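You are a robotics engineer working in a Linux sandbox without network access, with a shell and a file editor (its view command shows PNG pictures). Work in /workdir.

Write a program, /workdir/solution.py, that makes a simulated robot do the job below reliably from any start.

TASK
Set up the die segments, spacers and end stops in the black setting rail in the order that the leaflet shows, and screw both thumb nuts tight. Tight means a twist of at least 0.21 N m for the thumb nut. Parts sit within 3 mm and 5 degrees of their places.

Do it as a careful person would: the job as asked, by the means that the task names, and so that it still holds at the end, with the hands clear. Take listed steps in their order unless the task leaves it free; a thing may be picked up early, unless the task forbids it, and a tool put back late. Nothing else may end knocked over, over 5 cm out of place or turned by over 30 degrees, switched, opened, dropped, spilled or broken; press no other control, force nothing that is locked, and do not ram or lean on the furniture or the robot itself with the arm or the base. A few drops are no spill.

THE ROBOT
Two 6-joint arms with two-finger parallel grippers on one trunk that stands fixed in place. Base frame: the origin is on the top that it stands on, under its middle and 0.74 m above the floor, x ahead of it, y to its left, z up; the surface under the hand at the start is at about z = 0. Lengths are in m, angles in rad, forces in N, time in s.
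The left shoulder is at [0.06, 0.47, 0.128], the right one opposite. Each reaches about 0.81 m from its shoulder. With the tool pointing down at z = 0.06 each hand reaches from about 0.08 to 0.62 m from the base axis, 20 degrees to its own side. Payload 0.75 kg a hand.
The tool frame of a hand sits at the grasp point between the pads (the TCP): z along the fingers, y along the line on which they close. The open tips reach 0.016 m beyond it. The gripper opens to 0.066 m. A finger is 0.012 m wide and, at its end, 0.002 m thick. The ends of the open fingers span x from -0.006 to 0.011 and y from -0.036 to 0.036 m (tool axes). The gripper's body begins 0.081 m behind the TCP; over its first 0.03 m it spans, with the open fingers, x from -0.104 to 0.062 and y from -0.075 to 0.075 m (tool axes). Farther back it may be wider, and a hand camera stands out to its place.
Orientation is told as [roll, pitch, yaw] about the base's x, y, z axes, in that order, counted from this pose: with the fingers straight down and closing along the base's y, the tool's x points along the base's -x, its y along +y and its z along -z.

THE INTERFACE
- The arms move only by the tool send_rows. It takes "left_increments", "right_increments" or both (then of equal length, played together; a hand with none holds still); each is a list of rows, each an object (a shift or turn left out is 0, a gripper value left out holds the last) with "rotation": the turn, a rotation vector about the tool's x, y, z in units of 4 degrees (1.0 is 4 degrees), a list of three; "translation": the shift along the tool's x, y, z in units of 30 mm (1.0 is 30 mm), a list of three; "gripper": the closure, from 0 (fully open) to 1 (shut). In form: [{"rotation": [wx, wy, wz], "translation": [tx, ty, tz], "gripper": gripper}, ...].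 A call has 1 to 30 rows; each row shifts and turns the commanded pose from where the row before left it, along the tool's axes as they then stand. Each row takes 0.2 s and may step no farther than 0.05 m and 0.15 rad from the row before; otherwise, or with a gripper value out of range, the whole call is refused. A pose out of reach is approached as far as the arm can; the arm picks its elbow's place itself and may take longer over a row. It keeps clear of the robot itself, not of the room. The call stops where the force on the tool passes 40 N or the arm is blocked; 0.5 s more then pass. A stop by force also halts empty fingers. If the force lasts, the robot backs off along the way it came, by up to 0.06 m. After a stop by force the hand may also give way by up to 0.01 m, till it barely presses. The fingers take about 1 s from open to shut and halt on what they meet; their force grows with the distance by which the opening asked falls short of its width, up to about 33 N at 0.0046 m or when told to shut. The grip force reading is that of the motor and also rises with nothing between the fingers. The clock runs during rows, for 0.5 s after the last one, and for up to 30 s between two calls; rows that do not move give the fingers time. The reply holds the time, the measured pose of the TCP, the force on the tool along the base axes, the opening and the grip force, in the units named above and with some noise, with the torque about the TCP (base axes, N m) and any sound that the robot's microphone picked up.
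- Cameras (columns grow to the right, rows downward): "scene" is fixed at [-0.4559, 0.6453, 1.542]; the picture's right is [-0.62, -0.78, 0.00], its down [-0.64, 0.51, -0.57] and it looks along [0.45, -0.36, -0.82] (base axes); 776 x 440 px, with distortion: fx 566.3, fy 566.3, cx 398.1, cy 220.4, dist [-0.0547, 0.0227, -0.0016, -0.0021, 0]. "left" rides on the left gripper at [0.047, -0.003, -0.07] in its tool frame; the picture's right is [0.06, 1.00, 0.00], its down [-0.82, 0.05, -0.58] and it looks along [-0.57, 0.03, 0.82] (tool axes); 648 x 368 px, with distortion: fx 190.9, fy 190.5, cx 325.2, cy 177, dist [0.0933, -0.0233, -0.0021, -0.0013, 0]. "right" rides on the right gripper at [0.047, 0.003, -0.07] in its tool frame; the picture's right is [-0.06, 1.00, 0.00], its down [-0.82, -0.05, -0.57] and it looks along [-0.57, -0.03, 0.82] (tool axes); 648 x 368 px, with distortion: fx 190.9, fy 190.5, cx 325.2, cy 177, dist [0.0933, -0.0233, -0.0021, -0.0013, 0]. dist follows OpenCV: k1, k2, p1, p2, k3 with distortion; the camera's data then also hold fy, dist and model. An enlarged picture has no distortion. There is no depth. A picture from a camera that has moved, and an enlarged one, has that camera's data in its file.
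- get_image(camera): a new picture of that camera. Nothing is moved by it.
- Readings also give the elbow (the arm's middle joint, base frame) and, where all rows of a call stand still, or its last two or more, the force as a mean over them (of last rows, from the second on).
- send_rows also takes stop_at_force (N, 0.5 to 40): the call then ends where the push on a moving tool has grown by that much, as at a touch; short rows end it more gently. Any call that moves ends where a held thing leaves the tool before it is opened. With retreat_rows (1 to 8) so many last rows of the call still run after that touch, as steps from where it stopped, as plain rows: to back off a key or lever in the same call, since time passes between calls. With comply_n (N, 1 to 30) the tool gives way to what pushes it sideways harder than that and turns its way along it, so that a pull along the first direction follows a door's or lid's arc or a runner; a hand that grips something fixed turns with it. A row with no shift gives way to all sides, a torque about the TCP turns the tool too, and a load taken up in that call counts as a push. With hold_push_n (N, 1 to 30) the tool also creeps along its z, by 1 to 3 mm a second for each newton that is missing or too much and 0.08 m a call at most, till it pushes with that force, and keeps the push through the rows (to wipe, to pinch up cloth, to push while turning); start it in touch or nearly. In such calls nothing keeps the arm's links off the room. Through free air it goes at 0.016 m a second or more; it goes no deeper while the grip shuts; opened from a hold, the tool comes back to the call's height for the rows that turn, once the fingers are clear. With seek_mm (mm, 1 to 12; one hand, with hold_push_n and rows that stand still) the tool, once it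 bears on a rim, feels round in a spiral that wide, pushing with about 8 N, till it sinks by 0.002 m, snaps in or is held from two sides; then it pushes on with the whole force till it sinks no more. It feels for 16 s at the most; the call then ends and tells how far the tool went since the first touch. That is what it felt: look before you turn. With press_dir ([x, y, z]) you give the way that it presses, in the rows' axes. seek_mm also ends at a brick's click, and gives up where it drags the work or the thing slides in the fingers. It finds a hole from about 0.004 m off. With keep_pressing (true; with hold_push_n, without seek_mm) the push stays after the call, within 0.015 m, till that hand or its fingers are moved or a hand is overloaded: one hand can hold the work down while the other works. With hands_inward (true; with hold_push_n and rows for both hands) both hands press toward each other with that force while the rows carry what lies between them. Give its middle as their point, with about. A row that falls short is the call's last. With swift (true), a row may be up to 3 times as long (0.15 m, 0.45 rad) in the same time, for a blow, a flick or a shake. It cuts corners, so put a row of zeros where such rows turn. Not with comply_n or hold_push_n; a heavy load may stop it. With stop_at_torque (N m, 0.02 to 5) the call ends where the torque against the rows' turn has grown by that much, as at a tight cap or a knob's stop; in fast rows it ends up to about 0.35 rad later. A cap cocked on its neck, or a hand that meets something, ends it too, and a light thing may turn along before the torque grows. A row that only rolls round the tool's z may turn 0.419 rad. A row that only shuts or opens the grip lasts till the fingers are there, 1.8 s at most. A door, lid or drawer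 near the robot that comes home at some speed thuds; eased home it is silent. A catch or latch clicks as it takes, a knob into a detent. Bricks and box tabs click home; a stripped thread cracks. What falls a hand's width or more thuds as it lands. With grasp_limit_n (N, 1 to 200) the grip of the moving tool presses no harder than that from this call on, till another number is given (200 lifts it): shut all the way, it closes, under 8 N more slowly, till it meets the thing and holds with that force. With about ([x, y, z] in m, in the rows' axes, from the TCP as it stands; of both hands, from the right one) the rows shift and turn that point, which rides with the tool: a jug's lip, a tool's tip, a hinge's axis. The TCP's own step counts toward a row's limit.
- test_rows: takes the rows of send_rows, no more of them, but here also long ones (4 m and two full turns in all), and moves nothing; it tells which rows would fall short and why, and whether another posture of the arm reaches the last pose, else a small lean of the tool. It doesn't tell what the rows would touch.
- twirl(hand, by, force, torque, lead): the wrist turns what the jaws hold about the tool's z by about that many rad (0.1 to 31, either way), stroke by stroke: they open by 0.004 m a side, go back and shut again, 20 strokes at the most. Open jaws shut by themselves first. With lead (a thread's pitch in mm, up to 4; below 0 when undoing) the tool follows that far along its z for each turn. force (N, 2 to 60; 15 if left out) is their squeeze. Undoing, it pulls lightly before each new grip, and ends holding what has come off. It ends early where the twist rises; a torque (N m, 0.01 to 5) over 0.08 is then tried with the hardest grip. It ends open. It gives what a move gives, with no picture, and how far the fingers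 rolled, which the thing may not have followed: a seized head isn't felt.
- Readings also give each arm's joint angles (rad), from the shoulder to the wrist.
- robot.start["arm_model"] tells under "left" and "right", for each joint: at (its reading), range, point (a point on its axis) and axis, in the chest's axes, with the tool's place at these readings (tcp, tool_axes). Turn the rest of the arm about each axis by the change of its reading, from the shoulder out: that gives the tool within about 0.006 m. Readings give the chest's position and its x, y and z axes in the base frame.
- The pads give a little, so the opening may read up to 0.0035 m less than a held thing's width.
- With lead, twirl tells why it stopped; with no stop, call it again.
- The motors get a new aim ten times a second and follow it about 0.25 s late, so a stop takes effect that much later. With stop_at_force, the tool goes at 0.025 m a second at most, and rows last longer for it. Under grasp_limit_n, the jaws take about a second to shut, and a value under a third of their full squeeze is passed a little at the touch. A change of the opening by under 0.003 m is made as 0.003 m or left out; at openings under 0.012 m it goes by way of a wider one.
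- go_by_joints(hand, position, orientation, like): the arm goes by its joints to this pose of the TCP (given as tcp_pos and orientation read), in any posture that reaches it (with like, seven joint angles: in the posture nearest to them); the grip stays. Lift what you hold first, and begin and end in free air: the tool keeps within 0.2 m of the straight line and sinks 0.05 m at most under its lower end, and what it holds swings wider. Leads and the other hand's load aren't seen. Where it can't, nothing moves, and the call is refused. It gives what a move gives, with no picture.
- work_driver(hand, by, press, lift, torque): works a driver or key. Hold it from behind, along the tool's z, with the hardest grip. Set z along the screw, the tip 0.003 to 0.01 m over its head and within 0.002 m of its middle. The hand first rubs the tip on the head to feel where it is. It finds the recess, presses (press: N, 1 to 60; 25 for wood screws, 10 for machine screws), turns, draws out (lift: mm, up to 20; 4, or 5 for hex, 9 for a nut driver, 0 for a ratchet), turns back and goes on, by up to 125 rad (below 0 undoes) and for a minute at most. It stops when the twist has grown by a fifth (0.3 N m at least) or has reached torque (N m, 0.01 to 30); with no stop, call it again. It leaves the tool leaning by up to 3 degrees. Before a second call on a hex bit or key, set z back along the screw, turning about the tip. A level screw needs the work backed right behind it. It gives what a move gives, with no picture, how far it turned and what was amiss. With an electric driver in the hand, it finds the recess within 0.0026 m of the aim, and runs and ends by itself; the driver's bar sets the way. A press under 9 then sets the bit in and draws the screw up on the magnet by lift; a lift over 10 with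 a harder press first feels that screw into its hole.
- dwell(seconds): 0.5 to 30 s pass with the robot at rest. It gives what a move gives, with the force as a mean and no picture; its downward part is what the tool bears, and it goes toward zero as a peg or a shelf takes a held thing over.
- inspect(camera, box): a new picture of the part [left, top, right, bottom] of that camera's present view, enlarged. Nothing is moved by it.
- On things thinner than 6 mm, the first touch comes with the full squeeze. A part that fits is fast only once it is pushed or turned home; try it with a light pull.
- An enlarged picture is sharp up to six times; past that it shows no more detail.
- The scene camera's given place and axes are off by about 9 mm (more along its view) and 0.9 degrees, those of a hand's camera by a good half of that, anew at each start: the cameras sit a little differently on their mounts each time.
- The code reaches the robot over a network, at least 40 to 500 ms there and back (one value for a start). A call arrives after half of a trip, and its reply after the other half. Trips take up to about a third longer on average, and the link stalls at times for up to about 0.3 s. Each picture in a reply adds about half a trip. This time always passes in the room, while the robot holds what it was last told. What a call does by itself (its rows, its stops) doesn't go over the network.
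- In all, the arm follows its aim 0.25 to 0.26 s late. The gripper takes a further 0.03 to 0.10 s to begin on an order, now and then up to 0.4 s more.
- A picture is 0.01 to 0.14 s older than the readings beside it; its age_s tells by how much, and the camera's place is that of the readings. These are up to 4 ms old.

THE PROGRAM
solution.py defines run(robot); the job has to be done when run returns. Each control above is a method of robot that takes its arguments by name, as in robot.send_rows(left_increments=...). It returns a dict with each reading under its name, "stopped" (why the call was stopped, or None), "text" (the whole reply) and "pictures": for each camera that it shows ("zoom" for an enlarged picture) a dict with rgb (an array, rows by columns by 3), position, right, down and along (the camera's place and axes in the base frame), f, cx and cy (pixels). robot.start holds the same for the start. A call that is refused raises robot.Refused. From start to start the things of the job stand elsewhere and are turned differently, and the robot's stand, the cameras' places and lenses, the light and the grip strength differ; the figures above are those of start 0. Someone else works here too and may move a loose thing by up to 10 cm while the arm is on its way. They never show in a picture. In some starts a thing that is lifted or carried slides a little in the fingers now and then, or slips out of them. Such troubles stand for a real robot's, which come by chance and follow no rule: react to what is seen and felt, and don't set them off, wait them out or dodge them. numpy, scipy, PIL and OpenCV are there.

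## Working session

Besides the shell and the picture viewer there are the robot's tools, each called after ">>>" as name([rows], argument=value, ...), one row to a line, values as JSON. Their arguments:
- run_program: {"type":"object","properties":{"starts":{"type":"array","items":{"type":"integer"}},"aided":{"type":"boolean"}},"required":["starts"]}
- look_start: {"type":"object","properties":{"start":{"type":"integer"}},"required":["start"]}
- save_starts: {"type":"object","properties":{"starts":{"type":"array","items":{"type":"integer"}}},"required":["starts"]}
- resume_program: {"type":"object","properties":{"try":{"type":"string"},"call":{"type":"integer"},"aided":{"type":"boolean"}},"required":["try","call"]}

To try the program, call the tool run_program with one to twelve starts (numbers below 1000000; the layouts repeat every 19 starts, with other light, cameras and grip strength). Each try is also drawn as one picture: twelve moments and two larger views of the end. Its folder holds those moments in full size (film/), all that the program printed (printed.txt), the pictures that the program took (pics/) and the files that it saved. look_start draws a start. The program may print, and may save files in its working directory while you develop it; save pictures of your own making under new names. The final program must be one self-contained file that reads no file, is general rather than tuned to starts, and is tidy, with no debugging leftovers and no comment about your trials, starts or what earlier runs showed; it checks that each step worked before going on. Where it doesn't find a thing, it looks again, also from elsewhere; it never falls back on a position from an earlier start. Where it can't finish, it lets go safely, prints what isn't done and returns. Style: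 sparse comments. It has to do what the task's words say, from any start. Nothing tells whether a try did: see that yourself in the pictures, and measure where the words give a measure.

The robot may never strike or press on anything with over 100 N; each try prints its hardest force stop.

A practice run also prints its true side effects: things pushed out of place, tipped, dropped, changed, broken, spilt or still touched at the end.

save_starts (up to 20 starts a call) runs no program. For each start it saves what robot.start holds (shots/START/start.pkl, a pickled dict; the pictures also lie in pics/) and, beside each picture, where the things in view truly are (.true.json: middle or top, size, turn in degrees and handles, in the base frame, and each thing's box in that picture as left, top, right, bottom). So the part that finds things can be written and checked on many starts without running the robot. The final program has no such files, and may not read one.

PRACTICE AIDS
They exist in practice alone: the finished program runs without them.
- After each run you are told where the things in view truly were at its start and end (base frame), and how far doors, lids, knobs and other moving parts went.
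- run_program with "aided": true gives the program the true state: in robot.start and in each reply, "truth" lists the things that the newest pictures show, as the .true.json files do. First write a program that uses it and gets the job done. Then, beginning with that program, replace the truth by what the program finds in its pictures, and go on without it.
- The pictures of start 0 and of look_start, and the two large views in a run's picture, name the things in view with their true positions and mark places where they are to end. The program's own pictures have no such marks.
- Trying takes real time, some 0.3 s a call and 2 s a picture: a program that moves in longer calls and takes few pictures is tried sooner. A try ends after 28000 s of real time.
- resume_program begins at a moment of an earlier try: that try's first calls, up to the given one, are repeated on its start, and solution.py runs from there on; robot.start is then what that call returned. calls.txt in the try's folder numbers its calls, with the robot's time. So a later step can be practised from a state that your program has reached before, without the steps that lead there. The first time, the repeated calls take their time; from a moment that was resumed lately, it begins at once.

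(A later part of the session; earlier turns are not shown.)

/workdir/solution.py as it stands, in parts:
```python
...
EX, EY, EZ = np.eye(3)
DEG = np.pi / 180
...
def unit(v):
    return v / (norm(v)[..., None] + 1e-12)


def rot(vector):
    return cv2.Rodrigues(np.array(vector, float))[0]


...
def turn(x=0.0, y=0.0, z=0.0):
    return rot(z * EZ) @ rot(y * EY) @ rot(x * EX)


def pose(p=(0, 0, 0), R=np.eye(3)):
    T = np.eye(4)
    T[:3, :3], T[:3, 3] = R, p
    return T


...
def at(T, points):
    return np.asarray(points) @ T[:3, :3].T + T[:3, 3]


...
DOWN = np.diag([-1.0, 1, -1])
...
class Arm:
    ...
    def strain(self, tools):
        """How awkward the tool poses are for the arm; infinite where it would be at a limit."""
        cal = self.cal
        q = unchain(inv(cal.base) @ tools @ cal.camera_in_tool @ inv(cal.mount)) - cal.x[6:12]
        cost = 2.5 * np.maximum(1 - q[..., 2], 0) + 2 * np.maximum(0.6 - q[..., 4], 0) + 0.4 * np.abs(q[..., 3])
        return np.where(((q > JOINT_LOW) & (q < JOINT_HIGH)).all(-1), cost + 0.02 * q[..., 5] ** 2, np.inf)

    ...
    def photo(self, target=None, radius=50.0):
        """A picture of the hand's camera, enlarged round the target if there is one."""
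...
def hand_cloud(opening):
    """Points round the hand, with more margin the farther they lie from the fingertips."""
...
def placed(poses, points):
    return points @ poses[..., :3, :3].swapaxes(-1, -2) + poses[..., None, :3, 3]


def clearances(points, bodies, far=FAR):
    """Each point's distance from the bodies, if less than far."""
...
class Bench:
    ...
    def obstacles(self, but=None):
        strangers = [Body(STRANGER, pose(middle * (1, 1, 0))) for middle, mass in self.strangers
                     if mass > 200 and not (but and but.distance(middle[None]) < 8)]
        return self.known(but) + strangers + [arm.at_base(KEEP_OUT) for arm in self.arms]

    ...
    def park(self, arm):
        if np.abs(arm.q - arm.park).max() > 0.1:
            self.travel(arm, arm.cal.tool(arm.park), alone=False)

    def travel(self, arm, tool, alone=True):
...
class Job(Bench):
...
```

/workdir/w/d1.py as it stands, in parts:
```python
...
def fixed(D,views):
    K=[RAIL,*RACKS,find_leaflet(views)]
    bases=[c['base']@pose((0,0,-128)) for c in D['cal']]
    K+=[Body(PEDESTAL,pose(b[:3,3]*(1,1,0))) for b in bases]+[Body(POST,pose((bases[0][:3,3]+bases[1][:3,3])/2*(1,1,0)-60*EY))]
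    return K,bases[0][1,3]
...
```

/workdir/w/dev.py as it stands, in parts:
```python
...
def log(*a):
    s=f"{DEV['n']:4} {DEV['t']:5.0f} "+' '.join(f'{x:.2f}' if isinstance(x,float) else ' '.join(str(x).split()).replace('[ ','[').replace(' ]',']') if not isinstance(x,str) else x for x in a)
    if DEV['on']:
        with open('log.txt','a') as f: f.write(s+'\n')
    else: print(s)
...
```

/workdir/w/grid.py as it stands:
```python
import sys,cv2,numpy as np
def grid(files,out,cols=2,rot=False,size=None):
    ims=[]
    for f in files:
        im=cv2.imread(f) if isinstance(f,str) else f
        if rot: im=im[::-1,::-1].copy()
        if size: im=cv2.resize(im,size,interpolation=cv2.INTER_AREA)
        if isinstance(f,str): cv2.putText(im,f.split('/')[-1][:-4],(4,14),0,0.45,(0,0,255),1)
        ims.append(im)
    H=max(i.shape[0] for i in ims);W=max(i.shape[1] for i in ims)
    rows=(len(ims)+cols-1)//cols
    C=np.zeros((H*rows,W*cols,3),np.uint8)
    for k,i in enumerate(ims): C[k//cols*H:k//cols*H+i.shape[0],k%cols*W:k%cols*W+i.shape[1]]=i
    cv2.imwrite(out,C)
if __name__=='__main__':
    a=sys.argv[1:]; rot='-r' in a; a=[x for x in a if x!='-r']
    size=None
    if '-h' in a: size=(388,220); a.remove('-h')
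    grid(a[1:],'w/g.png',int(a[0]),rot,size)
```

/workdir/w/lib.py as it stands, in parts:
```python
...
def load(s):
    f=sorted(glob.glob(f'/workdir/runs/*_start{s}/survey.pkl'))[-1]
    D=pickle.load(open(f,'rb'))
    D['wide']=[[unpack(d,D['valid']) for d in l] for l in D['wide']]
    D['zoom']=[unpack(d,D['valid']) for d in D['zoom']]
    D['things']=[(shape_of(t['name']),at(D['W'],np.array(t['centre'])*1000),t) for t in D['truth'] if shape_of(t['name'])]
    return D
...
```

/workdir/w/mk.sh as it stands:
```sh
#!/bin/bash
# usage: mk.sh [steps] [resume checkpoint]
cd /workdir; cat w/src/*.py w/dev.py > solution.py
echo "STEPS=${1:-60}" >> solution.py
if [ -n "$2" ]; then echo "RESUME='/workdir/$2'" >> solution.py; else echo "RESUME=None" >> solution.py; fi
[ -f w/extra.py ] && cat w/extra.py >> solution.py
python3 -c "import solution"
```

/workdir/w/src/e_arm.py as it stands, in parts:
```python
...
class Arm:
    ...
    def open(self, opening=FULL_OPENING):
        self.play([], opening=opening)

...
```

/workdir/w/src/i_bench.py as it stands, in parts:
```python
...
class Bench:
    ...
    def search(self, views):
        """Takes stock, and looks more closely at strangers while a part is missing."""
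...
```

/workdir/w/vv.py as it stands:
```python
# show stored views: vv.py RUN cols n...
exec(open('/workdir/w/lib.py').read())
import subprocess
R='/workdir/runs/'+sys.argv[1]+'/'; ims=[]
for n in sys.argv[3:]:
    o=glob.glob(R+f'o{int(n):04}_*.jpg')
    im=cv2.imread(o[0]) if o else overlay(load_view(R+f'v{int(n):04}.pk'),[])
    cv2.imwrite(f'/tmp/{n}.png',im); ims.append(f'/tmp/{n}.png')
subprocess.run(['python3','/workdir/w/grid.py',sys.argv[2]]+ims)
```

```bash
cd /workdir && cat w/src/c_vision.py w/src/d_find.py
```

```text
# ---------------------------------------------------------------- pictures and edge fitting

class View:
    """An undistorted picture, its camera's pose T and the robot's own bodies in its way."""

    def __init__(self, picture):
        self.rgb, self.f = picture["rgb"], picture["f"]
        self.centre = np.array([picture["cx"], picture["cy"]]) - 0.5
        self.size = np.array(self.rgb.shape[1::-1])
        self.valid = None
        if "dist" in picture:
            old, new = (np.array([[self.f, 0, self.centre[0]], [0, fy, self.centre[1]], [0, 0, 1]])
                        for fy in (picture["fy"], self.f))
            source = cv2.initUndistortRectifyMap(old, np.array(picture["dist"]), None, new,
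                                                 self.rgb.shape[1::-1], cv2.CV_32FC2)[0]
            self.rgb = cv2.remap(self.rgb, source, None, cv2.INTER_CUBIC, borderMode=cv2.BORDER_REPLICATE)
            self.valid = ((source > 2) & (source < self.size - 3)).all(2)
        axes = np.array([picture["right"], picture["down"], picture["along"]]).T
        self.read = pose(1000 * np.array(picture["position"]), Rotation.from_matrix(axes).as_matrix())
        self.T, self.q, self.table, self.screens = self.read, None, None, []

    @property
    def eye(self):
        return self.T[:3, 3]

    def project(self, points):
        local = (points - self.eye) @ self.T[:3, :3]
        return local[..., :2] / np.maximum(local[..., 2:], 1) * self.f + self.centre

    def sees(self, points, bodies=()):
        uv = self.project(points)
        seen = ((uv > 3) & (uv < self.size - 4)).all(1) & (norm(uv - self.centre) < 1.6 * self.f)
        if self.valid is not None:
            seen[seen] = self.valid[tuple(uv[seen, ::-1].astype(int).T)]
        for body in (*self.screens, *bodies):
            seen[seen] = ~body.hides(self.eye, points[seen])
        return seen

    def tones(self, blur=0.7):
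        return cv2.GaussianBlur(cv2.LUT(self.rgb, TONE_CURVE), (0, 0), blur)

    def table_colour(self, expected):
        """The bare table's colour; the expected one where too little of the table shows."""
        pixels = self.rgb[::4, ::4].reshape(-1, 3)
        bare = paints(pixels, expected)["table"]
        return np.median(pixels[bare], 0) if bare.mean() > 0.08 else expected

    def warm_colour(self, points):
        """The typical colour of the warmest third of the points."""
        pixels = look_up(self.rgb, self.project(points[self.sees(points)])).astype(np.float32)
        warmth = pixels[:, :2].sum(1) / (pixels[:, 2] + 20)
        return np.median(pixels[warmth >= np.percentile(warmth, 67)], 0)


TONE_CURVE = 16 * np.sqrt(np.arange(256, dtype=np.float32) + 4)


def pick(image, uv):
    return cv2.remap(image, uv.astype(np.float32), None, cv2.INTER_LINEAR, borderMode=cv2.BORDER_REPLICATE)


def look_up(image, uv):
    return image[tuple(np.rint(uv[:, ::-1]).astype(int).T)]


def edge_points(view, body, others, spacing):
    """Visible points on the body's edges, their pixels and the edges' normals in the picture."""
    lines = at(body.T, body.shape.lines_from(at(inv(body.T), view.eye)))
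    lengths = norm(lines[:, 1] - lines[:, 0]) * view.f / norm(lines.mean(1) - view.eye)
    points, ways = points_along(lines, np.minimum(lengths / spacing + 0.8, 250).astype(int))
    seen = view.sees(points, [body, *others])
    points, uv = points[seen], view.project(points[seen])
    tangents = unit(view.project(points + 0.1 * ways[seen]) - uv)
    return points, uv, tangents[:, ::-1] * (-1, 1)


def edges_across(tones, uv, normals, reach):
    """Offsets and strengths of the four strongest edges on each normal."""
    steps = np.arange(-reach - 1, reach + 2)
    line = uv[:, None] + steps[:, None] * normals[:, None]
    profile = sum(pick(tones, line + side * normals[:, None, ::-1] * (1, -1)) for side in (-1.5, 0, 1.5)) / 3
    slope = np.sqrt((np.diff(profile, axis=1) ** 2).mean(2))
    before, here, after = slope[:, :-2], slope[:, 1:-1], slope[:, 2:]
    strength = np.where((here >= before) & (here > after) & (here > 2.5), here, 0)
    offset = steps[1:-2] + 0.5 + 0.5 * (before - after) / np.minimum(before + after - 2 * here, -1e-6)
    best = np.argsort(-strength, 1)[:, :4]
    strength, offset = np.take_along_axis(strength, best, 1), np.take_along_axis(offset, best, 1)
    return np.where(strength > 0.15 * strength[:, :1], offset, 1e3), strength


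class Fit(Body):
    """A shape's pose refined on the edges in some views.

    slack holds the pose's expected error (three shifts and three turns about the pivot, along
    the given axes), reaches the shrinking search widths in mm."""

    def __init__(self, shape, T, views, others, slack, reaches, pivot=None, axes=np.eye(3)):
        super().__init__(shape, T)
        pivot = self.middle if pivot is None else pivot
        anchor = at(inv(T), pivot)
        frame = np.kron(np.eye(2), axes)
        prior = frame @ np.diag(np.array(slack, float) ** -2) @ frame.T
        tones = [view.tones() for view in views]
        self.count, self.support, self.information = 0, 0.0, np.zeros((6, 6))
        for reach in reaches:
            found = [self._search(view, tone, others, reach) for view, tone in zip(views, tones)]
            found = [entry for entry in found if entry]
            for softness in np.geomspace(0.6, 0.25, 4) if found else ():
                centre = at(self.T, anchor)
                rows, misses, weights, hits = map(np.concatenate, zip(*(
                    self._linearise(centre, softness, *entry) for entry in found)))
                self.information = rows.T @ (rows * weights[:, None])
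                pull = rows.T @ (weights * misses) + prior @ np.r_[centre - pivot, rotvec(self.T @ inv(T))]
                self.T = nudge(self.T, -np.linalg.solve(self.information + prior, pull), centre)
                self.count, self.support = len(hits), hits.mean()

    def _search(self, view, tones, others, reach):
        points, uv, normals = edge_points(view, self, others, 5 if view.valid is not None else 8)
        if len(points) < 4:
            return None
        width = int(np.clip(np.ceil(reach * view.f / np.median(norm(points - view.eye))), 2, 40))
        return view, at(inv(self.T), points), uv, normals, width, *edges_across(tones, uv, normals, width)

    def _linearise(self, centre, softness, view, local, uv, normals, width, offsets, strengths):
        points = at(self.T, local)
        misses = ((view.project(points) - uv) * normals).sum(1)[:, None] - offsets
        nearest = np.arange(len(uv)), np.abs(misses).argmin(1)
        misses, strengths = misses[nearest], strengths[nearest]
        seen = (points - view.eye) @ view.T[:3, :3]
        slopes = np.c_[normals, -(normals * seen[:, :2]).sum(1) / seen[:, 2]] * view.f / seen[:, 2:]
        slopes = slopes @ view.T[:3, :3].T
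        scale = max(softness * width, 0.5)
        weights = np.minimum(strengths / 12, 1) / (1 + (misses / scale) ** 2) ** 2 / (2 * scale) ** 2
        hits = (np.abs(misses) < np.maximum(0.7, 0.3 * view.f / seen[:, 2])) * np.clip(strengths / 6, 0, 1)
        return np.c_[slopes, np.cross(points - centre, slopes)], misses, weights, hits


def best_poses(body, moves, views, blur, count=1):
    """The body's poses after those of the rigid moves that lay its edges best on the views'."""
    score = np.zeros(len(moves))
    for view in views:
        points, _, normals = edge_points(view, body, (), 12)
        if len(points) < 4:
            continue
        tones = view.tones(blur)
        gx, gy = cv2.Sobel(tones, -1, 1, 0) / 8, cv2.Sobel(tones, -1, 0, 1) / 8
        field = np.dstack([(gx * gx - gy * gy).mean(2), (2 * gx * gy).mean(2)])
        field /= (gx * gx + gy * gy).mean(2)[..., None] + 30 / blur ** 2
        wanted = np.c_[normals[:, 0] ** 2 - normals[:, 1] ** 2, 2 * normals.prod(1)]
        for i in range(0, len(moves), 500):
            some = moves[i:i + 500]
            moved = points @ some[:, :3, :3].transpose(0, 2, 1) + some[:, None, :3, 3]
            score[i:i + 500] += (pick(field, view.project(moved)) * wanted).sum((1, 2))
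    return [moves[i] @ body.T for i in np.argsort(-score)[:count]]


def paints(rgb, table):
    """Masks of the pixels' paints, judged against the table's colour."""
    r, g, b = np.moveaxis((rgb.astype(np.float32) + 2) / table * np.float32([1, 0.86, 0.66]), -1, 0)
    top = np.maximum(np.maximum(r, g), b)
    masks = {
        "table": (r > 0.5) & (abs(g / r - 0.86) < 0.07) & (abs(b / r - 0.65) < 0.11),
        "yellow": (r > 0.25) & (g > 0.58 * r) & (g < 1.02 * r) & (b < 0.58 * g),
        "orange": (r > 0.3) & (g <= 0.58 * r) & (b < 0.5 * r),
        "green": (g > 0.12) & (g > 1.1 * r) & (g > 1.25 * b),
        "blue": (b > 0.15) & (b > 1.35 * r) & (b > 1.3 * g),
        "teal": (g > 0.08) & (g > 1.3 * r) & (b > 0.8 * g) & (b <= 1.3 * g),
    }
    masks["dark"] = (top < 0.45) & ~np.any(list(masks.values()), 0)
    return masks


def fixture_guesses(view):
    """Likely poses of the rail, from matching its and the racks' footprint in a plan view."""
    cell = 5.0
    xs, ys = np.arange(-100, 800, cell), np.arange(-800, 800, cell)
    plan = lattice(xs, ys, [20.0])
    pixels = lattice(np.arange(view.size[1]), np.arange(view.size[0]))[:, ::-1]
    rays = at(view.T, 300 * np.c_[(pixels - view.centre) / view.f, np.ones(len(pixels))])
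    clutter = np.where(paints(view.rgb, view.table)["table"], -1, 1) * view.sees(rays).reshape(view.size[::-1])
    templates = []
    for yaw in np.arange(-120, -59, 3) * DEG:
        x, y, _ = np.abs(lattice(np.arange(-64, 65), np.arange(-100, 101), [0]) * cell @ turn(z=yaw)).T
        gap = np.minimum(np.maximum(x - 190, y - 26), np.maximum(abs(x - 345) - 125, y - 68))
        weight = ((gap < 0) * 2.0 - (gap < 30)) * np.where(x < 230, 2, 1)
        templates.append((yaw, weight.reshape(129, 201).astype(np.float32)))
    guesses = []
    for tilt in lattice(*[np.arange(-6, 7, 3) * DEG] * 2, [0]):
        error = nudge(np.eye(4), np.r_[0, 0, 0, tilt], view.eye)
        top = pick(clutter.astype(np.float32), view.project(at(error, plan)).reshape(len(xs), len(ys), 2))
        matches = []
        for yaw, template in templates:
            _, score, _, (j, i) = cv2.minMaxLoc(cv2.matchTemplate(top, template, cv2.TM_CCORR))
            matches.append((score, error @ pose((xs[i + 64], ys[j + 100], 0), turn(z=yaw))))
        guesses.append(max(matches, key=lambda match: match[0]))
    return [T for _, T in sorted(guesses, key=lambda guess: -guess[0])[:6]]


def fit_fixture(view, T, wobble):
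    """Fits rail and racks in a view whose direction may be off by the wobble."""
    turns = lattice(*[spread(-wobble, wobble, 0.012)] * 3)
    moves = np.array([nudge(np.eye(4), np.r_[0, 0, 0, w], view.eye) for w in turns])
    T = best_poses(Body(FIXTURE, T), moves, [view], 1.5)[0]
    return Fit(FIXTURE, T, [view], (), [15] * 3 + [0.1] * 3, (10, 7, 4, 2, 1), view.eye)




# ---------------------------------------------------------------- finding the parts

# How much a pixel's paint speaks for a surface of some paint; None stands for any other pixel.
PLAIN_ODDS = {"dark": {"dark": 1, "table": -2, None: -0.6},
              "yellow": {"yellow": 2, "table": -1.5, None: -1},
              "orange": {"orange": 2, "table": -2, None: -1}}
LUMP_ODDS = {"table": -3, "dark": 1, "yellow": 1.5, "blue": 2.5, "green": 2.5, "orange": 1.5}


def odds_map(masks, odds):
    return np.select([masks[paint] for paint in odds if paint], [odds[paint] for paint in odds if paint],
                     odds[None]).astype(np.float32)


def backed(view, points, bodies):
    """Whether known things, or the room beyond the table, lie behind the points."""
    rays = points - view.eye
    ground = view.eye + rays * view.eye[2] / np.maximum(-rays[:, 2:], 1)
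    found = ((ground[:, :2] < TABLE[0]) | (ground[:, :2] > TABLE[1])).any(1)
    for body in bodies:
        found[~found] = Body(body.shape, body.T, 1.5).hides(view.eye, ground[~found])
    return found


def find_leaflet(views):
    xs, ys = np.arange(-600, 600, 3.0), np.arange(30, 380, 3.0)
    plan = lattice(xs, ys, [0.0])
    bare = np.zeros(len(plan), np.float32)
    for view in views:
        seen = view.sees(plan)
        bare[seen] += look_up(paints(view.rgb, view.table)["table"], view.project(plan[seen]))
    bare = np.minimum(bare, 3).reshape(len(xs), len(ys)).T
    rim = np.r_[lattice(spread(-210, 210, 10), [0]), lattice([-210, 210], spread(0, 100, 10))]
    outward = np.where(np.abs(rim[:, :1]) < 210, (0, -6), np.sign(rim) * (6, 0))
    places, best = lattice(spread(-300, 300, 4), spread(70, 260, 3)), []
    for yaw in np.arange(-20, 21) * DEG:
        outer, inner = (pick(bare, (places[:, None] + (rim + s * outward) @ turn(z=-yaw)[:2, :2] - plan[0, :2]) / 3)
                        for s in (1, -1))
        score = (outer - inner).sum(1)
        best.append((score.max(), yaw, *places[score > score.max() - 3].mean(0)))
    _, yaw, x, y = max(best)
    return Body(LEAFLET, pose((x, y, 0), turn(z=yaw)))


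def find_lumps(views, known, nearest):
    """Points, with their weights, that the views show to be filled and no known body explains."""
    cells = lattice(np.arange(-594, 595, 6.0), np.arange(nearest, 330, 6.0), np.arange(9, 100, 7.5))
    cells = cells[(cells[:, 2] < 70) | (np.abs(cells[:, 1]) < 72)]
    masks = [paints(view.rgb, view.table) for view in views]
    for bodies in ((), known):
        for body in bodies:
            cells = cells[body.distance(cells) > 4]
        score = np.zeros(len(cells))
        for view, mask in zip(views, masks):
            seen = view.sees(cells, bodies)
            points, uv = cells[seen], view.project(cells[seen])
            votes = np.full(len(points), -1.0 if bodies else 0.0)
            for paint, odds in LUMP_ODDS.items():
                shows = look_up(mask[paint], uv)
                alike = [body for body in bodies if paint in (body.shape.colour, body.shape.band)]
                votes[shows] = odds
                if bodies and paint == "dark":
                    votes[shows] /= 1 + backed(view, points[shows], bodies)
                if bodies and paint != "table":
                    votes[shows] *= ~backed(view, points[shows], alike)
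            score[seen] += votes * np.minimum(350 / norm(points - view.eye), 1)
        cells, score = cells[score > 1.2], score[score > 1.2]
    return cells, score


def densest(cells, weights):
    """The middle and weight of the heaviest lump."""
    index = np.rint((cells[:, :2] - cells[:, :2].min(0)) / 6).astype(int)
    plan = np.zeros(index.max(0) + 1)
    np.add.at(plan, tuple(index.T), weights)
    middle = cells[ndimage.gaussian_filter(plan, 1.5, mode="constant")[tuple(index.T)].argmax()]
    for _ in range(2):
        near = norm(cells[:, :2] - middle[:2]) < 25
        middle = np.average(cells[near], 0, weights[near])
    return middle, weights[near].sum()


class Patch:
    """What a view shows round a point, redrawn to scale as edge directions and paints."""

    CELL, HALF, SHIFT = 1.5, 46, 14

    def __init__(self, view, middle, known):
        self.view, self.range = view, norm(middle - view.eye)
        along = unit(middle - view.eye)
        right = unit(np.cross(view.T[:3, 1], along))
        self.middle, self.axes = middle, np.c_[right, np.cross(along, right), along]
        self.size = 2 * self.HALF + 1
        steps = (np.arange(3 * self.size) - 3 * self.HALF - 1) * self.CELL / 3
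        points = (middle + lattice(steps, steps) @ self.axes.T[1::-1]).reshape(len(steps), -1, 3)
        uv, points = view.project(points), points[1::3, 1::3].reshape(-1, 3)
        blur = max(0.3 * view.f / self.range, 0.5)
        self.shown = view.sees(points).reshape(self.size, -1)
        self.clear = view.sees(points, known).reshape(self.size, -1)
        self.backed = backed(view, points, known).reshape(self.size, -1)
        self.masks = paints(pick(cv2.GaussianBlur(view.rgb, (0, 0), blur), uv), view.table)
        tones = pick(view.tones(blur), uv)
        gx, gy = cv2.Sobel(tones, -1, 1, 0) / 8, cv2.Sobel(tones, -1, 0, 1) / 8
        energy = (gx * gx + gy * gy).mean(2) + 8
        self.edges = [self._shrink(cv2.GaussianBlur(part.mean(2) / energy, (0, 0), 1.2)) * self.shown
                      for part in (gx * gx - gy * gy, 2 * gx * gy)]

    def _shrink(self, image):
        return cv2.resize(image, (self.size, self.size), interpolation=cv2.INTER_AREA)

    def amount(self, paint):
        """The area near the middle that has this paint."""
        return (self._shrink(np.float32(self.masks[paint])) * self.clear)[16:-16, 16:-16].sum() * self.CELL ** 2

    def paint_odds(self, shape):
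        plain = self._shrink(odds_map(self.masks, PLAIN_ODDS[shape.colour]))
        plain[(plain > 0) & self.backed] *= 0.4 if shape.colour == "dark" else 1
        band = self._shrink(odds_map(self.masks, {shape.band or "dark": 3, None: -1.5}))
        return plain * self.clear, band * self.clear

    def flatten(self, offsets):
        local = offsets @ self.axes
        return local[..., :2] * self.range / (self.range + local[..., 2:]) / self.CELL

    def match(self, shape, turns, shifts):
        """Scores of the shape for each turn and each shift of its middle."""
        points, ways, skin, marked, edge_shown, area = shape.aspects
        aspect = (-self.axes[:, 2] @ turns @ ASPECTS.T).argmax(1)
        edge_uv, ahead, skin_uv = (self.flatten(p @ turns.transpose(0, 2, 1)) for p in (points, points + ways, skin))
        tx, ty = np.moveaxis(ahead - edge_uv, -1, 0)
        length = 22 * edge_shown[aspect] / (np.hypot(tx, ty) + 1e-6)
        room = self.HALF - self.SHIFT
        side = 2 * room + 1
        edge_at, skin_at = ((np.clip(np.rint(uv), -room, room).astype(int) + room) @ (1, side)
                            for uv in (edge_uv, skin_uv))
        columns = np.c_[edge_at, edge_at + side ** 2, skin_at + (2 + marked) * side ** 2]
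        weights = np.c_[(ty * ty - tx * tx) * length, -2 * tx * ty * length, area[aspect]].astype(np.float32)
        used = weights != 0
        templates = sparse.csr_matrix((weights[used], columns[used], np.r_[0, used.sum(1).cumsum()]),
                                      (len(turns), 4 * side ** 2))
        width = 2 * self.SHIFT + 1
        windows = sliding_window_view(np.float32([*self.edges, *self.paint_odds(shape)]), (width, width), (1, 2))
        moved = np.clip(np.rint(self.flatten(shifts)), -self.SHIFT, self.SHIFT).astype(int) + self.SHIFT
        return (templates @ windows.reshape(-1, width ** 2))[:, moved @ (1, width)]

    def paint_score(self, body):
        """The evidence of the paints for a body, and the most that there could be."""
        _, _, skin, marked, _, area = body.shape.aspects
        area = area[(-self.axes[:, 2] @ body.T[:3, :3] @ ASPECTS.T).argmax()]
        uv = np.clip(self.flatten(at(body.T, skin + body.shape.middle) - self.middle) + self.HALF, 0, self.size - 1)
        plain, band = (look_up(odds, uv) for odds in self.paint_odds(body.shape))
        return np.where(marked, band, plain) @ area, look_up(self.clear, uv) @ area


def rests(shape):
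    """The ways in which a shape can lie on the table."""
    sides = [np.eye(3), turn(x=np.pi), turn(x=np.pi / 2 + shape.lean)]
    return sides if shape is NUT else sides + [turn(y=np.pi / 2)]


RESTING, LEANING = ("upright", "lying"), ("leaning",)


@lru_cache(maxsize=None)
def trial_turns(shape, posture):
    yaws = np.array([turn(z=a) for a in np.arange(0, 360, 6) * DEG])
    distinct = yaws[:1 if shape is NUT else 30]
    if posture == "upright":
        return distinct
    if posture == "lying":
        return np.concatenate([(yaws if rest[2, 2] > -0.9 else distinct) @ rest for rest in rests(shape)[1:]])
    return np.concatenate([rot(unit(np.cross(EZ, up)) * np.arccos(up[2])) @ distinct[::2] for up in sphere(320)])


def plausible(body, others):
    """Whether the body neither floats nor lies inside something. An arm's base is only roughly known."""
    points = at(body.T, [*body.shape.cloud, body.shape.middle])
    near = [other for other in others if other.distance(body.middle[None]) < body.shape.radius]
    gap = min([points[:, 2].min()] + [other.distance(points).min() for other in near if other.shape is not PEDESTAL])
    return -3.5 < gap < (35 if any(other.shape is PEDESTAL for other in near) else 3.5)


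def likely_bodies(patches, shapes, posture):
    """The best few distinct guesses at what the patches show."""
    middle, shifts = patches[0].middle, lattice(*[np.arange(-20, 21, 2.0)] * 3)
    shifts = shifts[norm(shifts) < 21]
    guesses = []
    for shape in shapes:
        every = trial_turns(shape, posture)
        for turns in np.array_split(every, len(every) // 1000 + 1):
            score = sum(patch.match(shape, turns, shifts) for patch in patches)
            depth = (turns[:, 2] @ (np.concatenate(shape.corners) - shape.middle).T).min(1)
            score[depth[:, None] + middle[2] + shifts[:, 2] < -3] = -1e6
            for i in np.argsort(-score.max(1))[:6]:
                T = pose(middle + shifts[score[i].argmax()], turns[i]) @ pose(-shape.middle)
                guesses.append((score[i].max(), Body(shape, T)))
    guesses.sort(key=lambda guess: -guess[0])
    chosen = []
    for score, guess in guesses:
        rivals = [body for body in chosen if body.shape is guess.shape]
        if score > 0.6 * guesses[0][0] and len(rivals) < 3 and all(
                np.abs(rival.distance(at(guess.T, guess.shape.cloud))).max() > 5 for rival in rivals):
            chosen.append(guess)
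    return chosen[:5 if posture == "upright" else 10]


def identify(middle, views, known, shapes, postures):
    """The part that best explains what the views show near a point, or None."""
    ball = middle + 25 * sphere(40) * (1, 1, 0.6) + 5 * EZ
    worth = [(view.sees(ball, known).mean() - 0.45) * view.f / norm(middle - view.eye) for view in views]
    views = [views[i] for i in np.argsort(worth)[::-1][:5] if worth[i] > max(0.04, 0.15 * max(worth))]
    if len(views) < 2:
        return None
    patches = [Patch(view, middle, known) for view in views]
    shapes = [shape for shape in shapes if sum(patch.amount(shape.band or shape.colour) for patch in patches) > 30]
    best, fits = None, []
    for posture in postures:
        slack = [4] * 3 + [0.15 if posture == "leaning" else 0.05] * 3
        for guess in likely_bodies(patches, shapes, posture):
            fit = Fit(guess.shape, guess.T, views, known, slack, (4, 2.5, 1.5, 0.8))
            evidence, area = np.sum([patch.paint_score(fit) for patch in patches], 0)
            fit.paint = evidence / (area + 1)  #D
            fit.merit = evidence + area * (3 * (fit.support - 0.35) - 1.5 * (not plausible(fit, known)))
            fits.append(fit)
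        best = max(fits, key=lambda fit: fit.merit, default=None)
        if best and best.merit > 0 and best.support > 0.58 and plausible(best, known):
            shapes = [best.shape]
    if best: best.fits = fits  #D
    log_identify(middle, views, best, postures[0])  #D
    return Body(best.shape, best.T) if best and best.merit > 0 and best.support > 0.42 else None
```

```bash
cd /workdir && cat > w/r16.py <<'E'
import glob,re,sys,numpy as np
np.set_printoptions(suppress=True,linewidth=170,precision=1)
A=[];P=[];D=[]
for f in sorted(sum((glob.glob(f'/workdir/runs/{p}*/log.txt') for p in sys.argv[1:]),[])):
    L=open(f).read().split('\n'); a=[l for l in L if 'AUDIT' in l]
    p=[float(re.search(r'\[\s*(\S+)',l)[1]) for l in L[:L.index(a[0])] if 'PLACED' in l] if a else []
    if a:
        A.append(np.array(re.search(r'\[(.*)\]',a[0])[1].split(),float))
        if len(A[-1])!=15: A.pop(); continue
        if len(p)==15: P.append(p); D.append(A[-1]-p)
A,P,D=map(np.array,(A,P,D)); print(len(A),len(P))
for n,X in (('audit',A),('placed',P),('shift',D)):
    print(n,'mean',X.mean(0)); print('   sd ',X.std(0)); print('   min',X.min(0)); print('   max',X.max(0))
E
python3 w/r16.py 01[89] 02 03; python3 - <<'E'
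import json
for f in ('/workdir/start0/pics/000_scene.json',):
    d=json.load(open(f)); print(list(d)[:20])
E
ls start0/pics; sed -n '/PLACED green 25/,/PLACED end stop/p' runs/035_start30/log.txt | grep -v "CHECK\|stock\|identify" | tail -75 | sed -E 's/ +/ /g' | cut -c1-130 | grep -v "^ [0-9]* [0-9]* settle.*\] \[.*\] \[" | tail -42
```

```text
23 11
audit mean [-0.   0.1 -0.4 -0.4 -0.8 -0.6 -0.3 -0.5 -0.8 -0.5 -0.2 -0.3  0.  -0.1  0.1]
   sd  [0.6 0.4 0.5 0.5 0.5 0.6 0.6 0.6 0.5 0.6 0.6 0.6 0.5 0.6 0.2]
   min [-0.9 -1.5 -1.3 -1.5 -1.6 -1.4 -1.3 -1.4 -1.7 -1.4 -1.4 -1.7 -0.6 -0.8 -0.2]
   max [1.1 0.6 0.8 0.8 0.5 0.9 0.8 1.1 0.5 0.5 0.8 0.8 1.  1.  0.4]
placed mean [-0.3 -0.5 -0.1  0.2 -0.3  0.1  0.2 -0.  -0.1  0.2  0.6  0.  -0.1 -0.1  0.4]
   sd  [0.3 0.5 0.8 0.7 0.5 0.8 0.5 0.8 0.7 0.8 0.4 0.5 0.5 0.7 0.2]
   min [-1.  -1.6 -1.1 -0.8 -1.3 -1.  -0.8 -1.1 -1.  -1.1 -0.2 -0.7 -0.8 -1.1  0. ]
   max [0.2 0.1 1.2 1.4 0.5 1.8 1.1 1.1 1.4 1.5 1.1 1.1 0.8 1.  0.6]
shift mean [ 0.2  0.5 -0.4 -0.6 -0.5 -0.7 -0.4 -0.5 -0.6 -0.6 -0.5 -0.   0.2 -0.1 -0.2]
   sd  [0.3 0.2 0.8 0.8 0.8 0.7 0.7 0.7 0.6 0.7 0.4 0.4 0.5 0.2 0.2]
   min [-0.2  0.1 -2.2 -2.4 -1.7 -2.1 -2.  -1.6 -1.8 -2.3 -1.1 -0.8 -0.4 -0.5 -0.4]
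   max [0.7 0.8 0.6 0.2 0.4 0.2 0.7 0.3 0.  0.5 0.2 0.5 1.4 0.3 0.1]
['position', 'right', 'down', 'along', 'f', 'cx', 'cy', 'fy', 'dist', 'model', 'age_s']
000_left.json
000_left.png
000_right.json
000_right.png
000_scene.json
000_scene.png
 810 1603 refit green 40 n 255 sup 0.98 moved [0.9 0.2 0.4] [0.1 0. -0.] at [170. -166.8 30.7]
 816 1612 gripped 23.40 24.00
 818 1615 held green 40 n 294 sup 0.97 moved [0.4 -0. -0.2] [0.2 0.6 0.1] at [170.8 -168.2 140.4]
 818 1615 to [120. 0. 13.] [0. 0. 1.] True
 822 1627 held green 40 n 277 sup 0.88 moved [-0.1 -0. 0.3] [-0.1 0.3 0.1] at [126.5 -0.9 116.3]
 828 1636 dip [-0.5 0.4 -1.4] [0. 0. -2.] [0.7 1.4 -0.5]
 829 1638 dip [-0. -0.1 -4.7] [0.3 -0.3 -5.4] [2. 1. 0.4]
 831 1641 settle [-0.7 0.3 -1.2] 0.00
 834 1644 refit green 40 n 175 sup 0.95 moved [-0.8 -0.4 0.5] [-1. 0.3 -0.] at [119.9 -0.4 44.]
 834 1644 PLACED green 40 mm die segment [-0.1 -0.4 0.5]
 834 1644 FILL end stop [159.8 0. 20.] from [442.1 -42.5 47.2] up [0. -0. 1.]
 834 1644 picking right cost 0.95 grip z [0. 0. -1.] y [-0. -1. 0.]
 840 1657 refit end stop n 193 sup 0.96 moved [-0.1 0.1 0.3] [-0. -0.1 -0.1] at [442. -42.4 47.5]
 847 1667 gripped 25.50 26.00
 848 1670 SELFDROP end stop
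 850 1673 TROUBLE the end stop is not properly in the fingers
 860 1689 FILL end stop [159.8 0. 20.] from [443.9 4.1 32.7] up [0. 0. -1.]
 860 1689 picking right cost 6.99 grip z [-0.8 -0.2 0.6] y [0.1 -1. -0.1] CRAMPED [4.6 -0.2 22.3]
 865 1706 refit end stop n 370 sup 0.90 moved [1.4 0.4 0.7] [0. 0.1 -0.] at [445.3 4.5 33.4]
 871 1715 gripped 26.60 26.00
 873 1717 held end stop n 341 sup 0.90 moved [0.4 -0.2 0.4] [1.4 -1.5 -0.1] at [446.8 5.1 141.7]
 873 1717 destination inf 8.94
 873 1717 to [277.3 -145.3 18.] [-0.9 -0.3 0.] False
 877 1729 held end stop n 360 sup 0.89 moved [-0.2 0. 0.4] [0. 0. -0.] at [250.6 -153.4 33.5]
 880 1735 set down [-2.4 0.3 0.1 0.1 0.5 0.1]
 883 1738 refit end stop n 260 sup 0.86 moved [-0.1 0.1 -0.] [0.2 -0.2 0.2] at [249.5 -154.2 18.]
 883 1738 FILL end stop [159.8 0. 20.] from [249.5 -154.2 18.] up [-0.9 -0.3 -0.]
 883 1738 picking right cost 4.91 grip z [-0.6 0. -0.8] y [-0. -1. 0.]
 889 1750 refit end stop n 198 sup 0.90 moved [-0.6 -0.7 0.2] [-0.3 0.4 0.1] at [248.9 -154.9 18.1]
 892 1755 gripped 25.50 26.00
 894 1758 held end stop n 233 sup 0.99 moved [-0.7 0.1 -0.3] [-0.1 -0.2 -0.1] at [246.5 -156.7 128.3]
 894 1758 to [159.8 0. 20.] [0. 0. 1.] True
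 897 1764 held end stop n 233 sup 0.97 moved [-0.1 -0.1 0.1] [0.1 0. 0.2] at [163.4 -3.8 122.5]
 902 1772 dip [-0.2 0.3 -2.4] [0. 0. -2.] [1.1 1.1 2.5]
 903 1773 dip [-0.3 0.2 -6.8] [0.1 -0.2 -6.4] [1.4 -0.5 2.3]
 907 1779 refit end stop n 178 sup 0.97 moved [-0.3 0.7 0.5] [0.2 -0. -0.] at [159.5 0.7 47.5]
 907 1779 PLACED end stop [-0.3 0.8 0.5]
```

```bash
cd /workdir && ls runs | head -12 | tr '\n' ' '; for r in $(ls runs | head -3); do echo $r; ls runs/$r/pics | grep png | tr '\n' ' ' | cut -c1-700; done; ls w | grep -iv "\.py$" | tr '\n' ' '
```

```text
002_start1 003_start1 004_start2 004_start3 005_start2 005_start3 006_start9 007_start0 008_start10 008_start12 008_start14 008_start16 002_start1
000_left.png 000_right.png 000_scene.png 
003_start1
000_left.png 000_right.png 000_scene.png 004_left.png 005_zoom.png 006_zoom.png 007_zoom.png 008_zoom.png 009_zoom.png 010_zoom.png 013_scene.png 014_zoom.png 015_zoom.png 016_zoom.png 
004_start2
000_left.png 000_right.png 000_scene.png 005_left.png 
005_start2.cam 005_start2.cam2 005_start3.cam 005_start3.cam2 D.pkl g.png g1.png h.png kin.pkl lf.sh m0.png m1.png m2.png m3.png mk.sh o1 o2 prof ref.pkl src src_012 src_019 src_023 src_031 top.txt 
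```

View /workdir/start0/pics/000_scene.png

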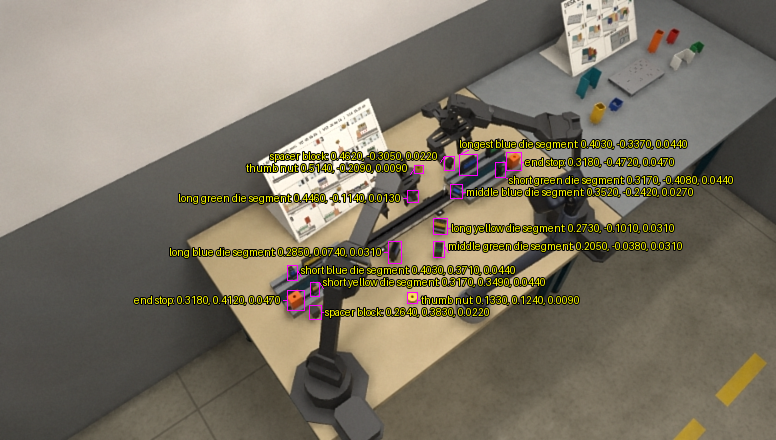

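```bash
cd /workdir && python3 w/grid.py 3 runs/003_start1/pics/00[5-9]_zoom.png runs/003_start1/pics/010_zoom.png
```

```text
(no output)
```

View /workdir/w/g.png

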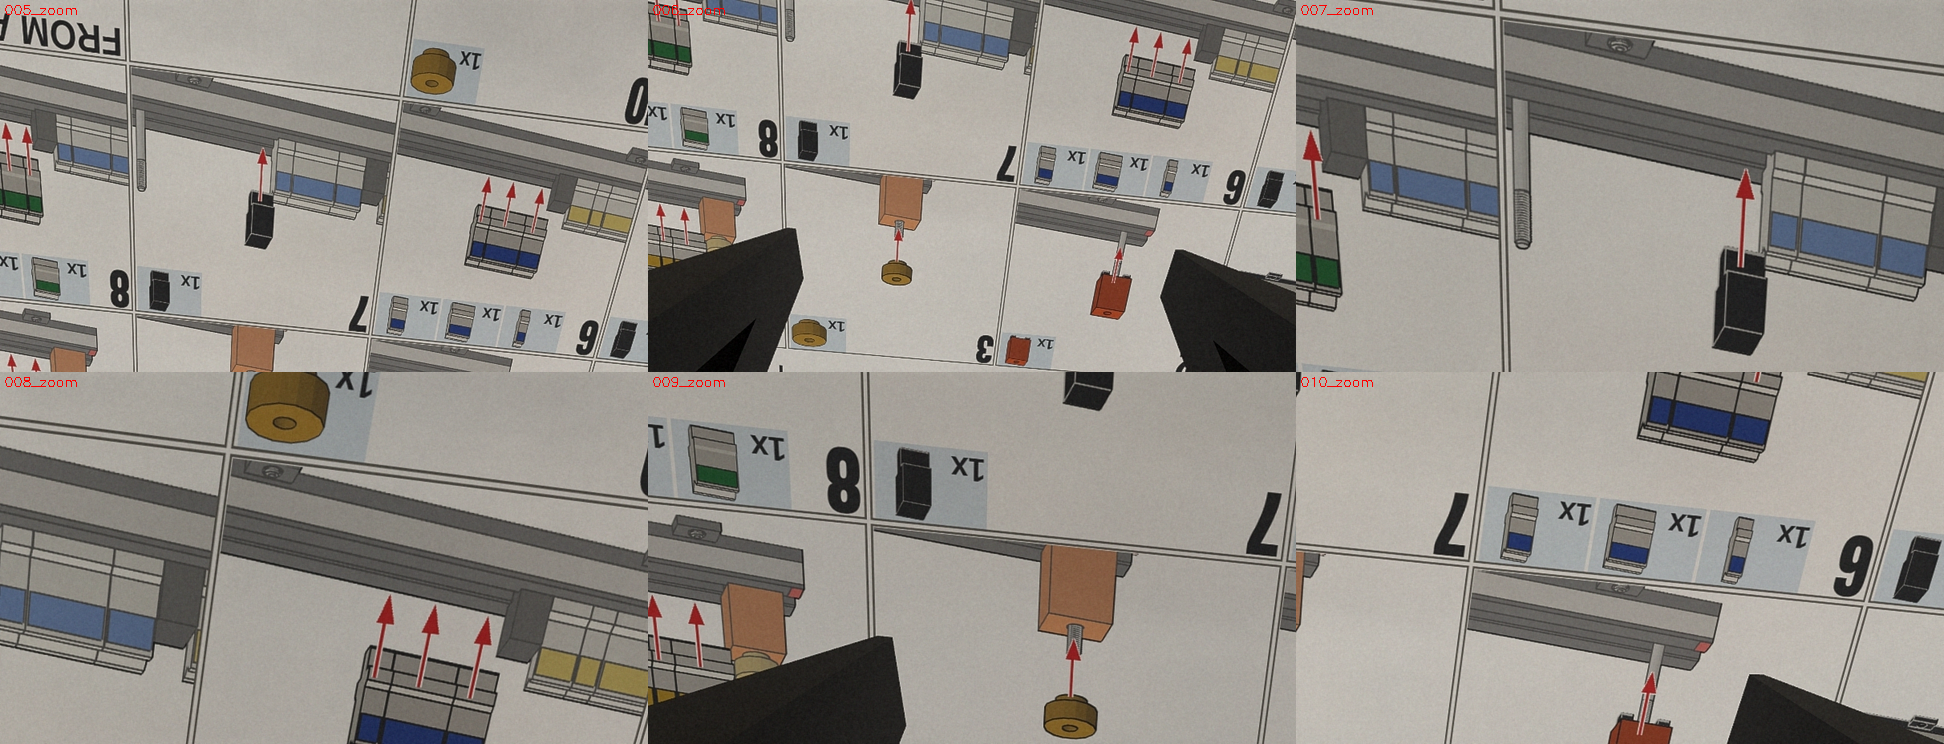

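```bash
cd /workdir && ls runs/035_start21/c00*.pk | head -2 && cat > w/extra.py <<'E'
def _work(self):
    L=self.fixed[3]; arm=self.arms[1]; n=L.T[:3,:3]@unit(np.array([0,-265,135.]))
    self.park(arm.other)
    for x in (52,157):
        p=at(L.T,(x,24,47)); d=unit(n+0.55*EZ); camera=arm.cal.camera_in_tool[:3,3]; ray=unit((12,0,16)-camera); tools=[]
        for yaw in np.arange(0,360,15)*DEG:
            R=turn(z=yaw)@DOWN; R=rot(unit(np.cross(d,R@ray))*np.arccos(-d@R@ray))@R; tools.append(pose(p+190*d-R@camera,R))
        tools=np.array(tools); P=placed(tools,hand_cloud(66.)); ok=(clearances(P,self.obstacles())>18).all(1)&(P[...,2]>100).all(1)
        c=np.where(ok,arm.strain(tools)+np.arccos(-tools[:,2,2]),np.inf); log('cost',c.min())
        if not np.isfinite(c.min()): continue
        self.travel(arm,tools[c.argmin()]); arm.photo(); arm.photo(p,35)
        for dx in (-30,0,30): arm.photo(at(L.T,(x+dx,24,47)),18)
Job.work=_work
E
w/mk.sh 8 runs/035_start21/$(ls runs/035_start21 | grep '^c00' | head -1); tail -22 solution.py | head -8
```

```text
runs/035_start21/c0053.pk
runs/035_start21/c0065.pk
        else:
            job=Job(robot); succeeds(job.explore,3)
        succeeds(job.work,1); succeeds(job.wind_up,3)
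        log('END', [place.shape.name for place in job.unfinished()])
    except Exception:
        log(traceback.format_exc())
    print('\n'*3000)
STEPS=8
```

>>> resume_program(try="035_start21", call=53, aided=true)

```text
start 21: the program ran to its end; ended at 109 s after 13 calls; force stops 0; side effects: none; picture: runs/036_start21/film.png
truly, at the start (base frame, m): end stop middle [0.317, 0.412, 0.047], turned -90.0 degrees; long yellow die segment middle [0.26, -0.081, 0.031], turned 30.0 degrees; short yellow die segment middle [0.317, 0.349, 0.044], turned -90.0 degrees; middle yellow die segment middle [0.438, 0.485, 0.031], turned -32.0 degrees; spacer block middle [0.21, 0.362, 0.022], turned 103.0 degrees; middle blue die segment middle [0.272, -0.03, 0.031], turned 28.0 degrees; long blue die segment middle [0.233, 0.414, 0.031], turned -36.0 degrees; short blue die segment middle [0.402, 0.371, 0.044], turned -90.0 degrees; spacer block middle [0.455, -0.336, 0.022], turned 92.0 degrees; short green die segment middle [0.318, -0.408, 0.044], turned -90.0 degrees; middle green die segment middle [0.325, -0.55, 0.031], turned 13.0 degrees; long green die segment middle [0.239, -0.53, 0.031], turned 141.0 degrees; end stop middle [0.318, -0.472, 0.047], turned -90.0 degrees; thumb nut middle [0.441, 0.029, 0.009], turned 63.0 degrees; thumb nut middle [0.109, -0.009, 0.009], turned -179.0 degrees; longest yellow die segment middle [0.402, 0.302, 0.044], turned -90.0 degrees
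truly, at the end (base frame, m): end stop middle [0.317, 0.412, 0.047], turned -90.0 degrees; long yellow die segment middle [0.26, -0.081, 0.031], turned 30.0 degrees; short yellow die segment middle [0.317, 0.349, 0.044], turned -90.0 degrees; middle yellow die segment middle [0.438, 0.485, 0.031], turned -32.0 degrees; spacer block middle [0.21, 0.362, 0.022], turned 103.0 degrees; middle blue die segment middle [0.272, -0.03, 0.031], turned 28.0 degrees; long blue die segment middle [0.233, 0.414, 0.031], turned -36.0 degrees; short blue die segment middle [0.402, 0.371, 0.044], turned -90.0 degrees; spacer block middle [0.455, -0.336, 0.022], turned 92.0 degrees; short green die segment middle [0.318, -0.408, 0.044], turned -90.0 degrees; middle green die segment middle [0.325, -0.55, 0.031], turned 13.0 degrees; long green die segment middle [0.239, -0.53, 0.031], turned 141.0 degrees; end stop middle [0.318, -0.472, 0.047], turned -90.0 degrees; thumb nut middle [0.441, 0.029, 0.009], turned 63.0 degrees; thumb nut middle [0.109, -0.009, 0.009], turned -179.0 degrees; longest green die segment middle [0.403, -0.46, 0.044], turned -90.0 degrees
```

```bash
cd /workdir && cat runs/036_start21/log.txt; python3 w/vv.py 036_start21 3 $(ls runs/036_start21/v*.pk | sed -E 's/.*v0*([0-9]+).pk/\1/')
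```

```text
  53     0 cost 0.61
  59   100 cost 0.55
  66   109 END ['end stop', 'thumb nut', 'yellow 40 mm die segment', 'yellow 15 mm die segment', 'yellow 25 mm die segment', 'spacer', 'blue 25 mm die segment', 'blue 40 mm die segment', 'blue 15 mm die segment', 'spacer', 'green 15 mm die segment', 'green 25 mm die segment', 'green 40 mm die segment', 'end stop', 'thumb nut']
```

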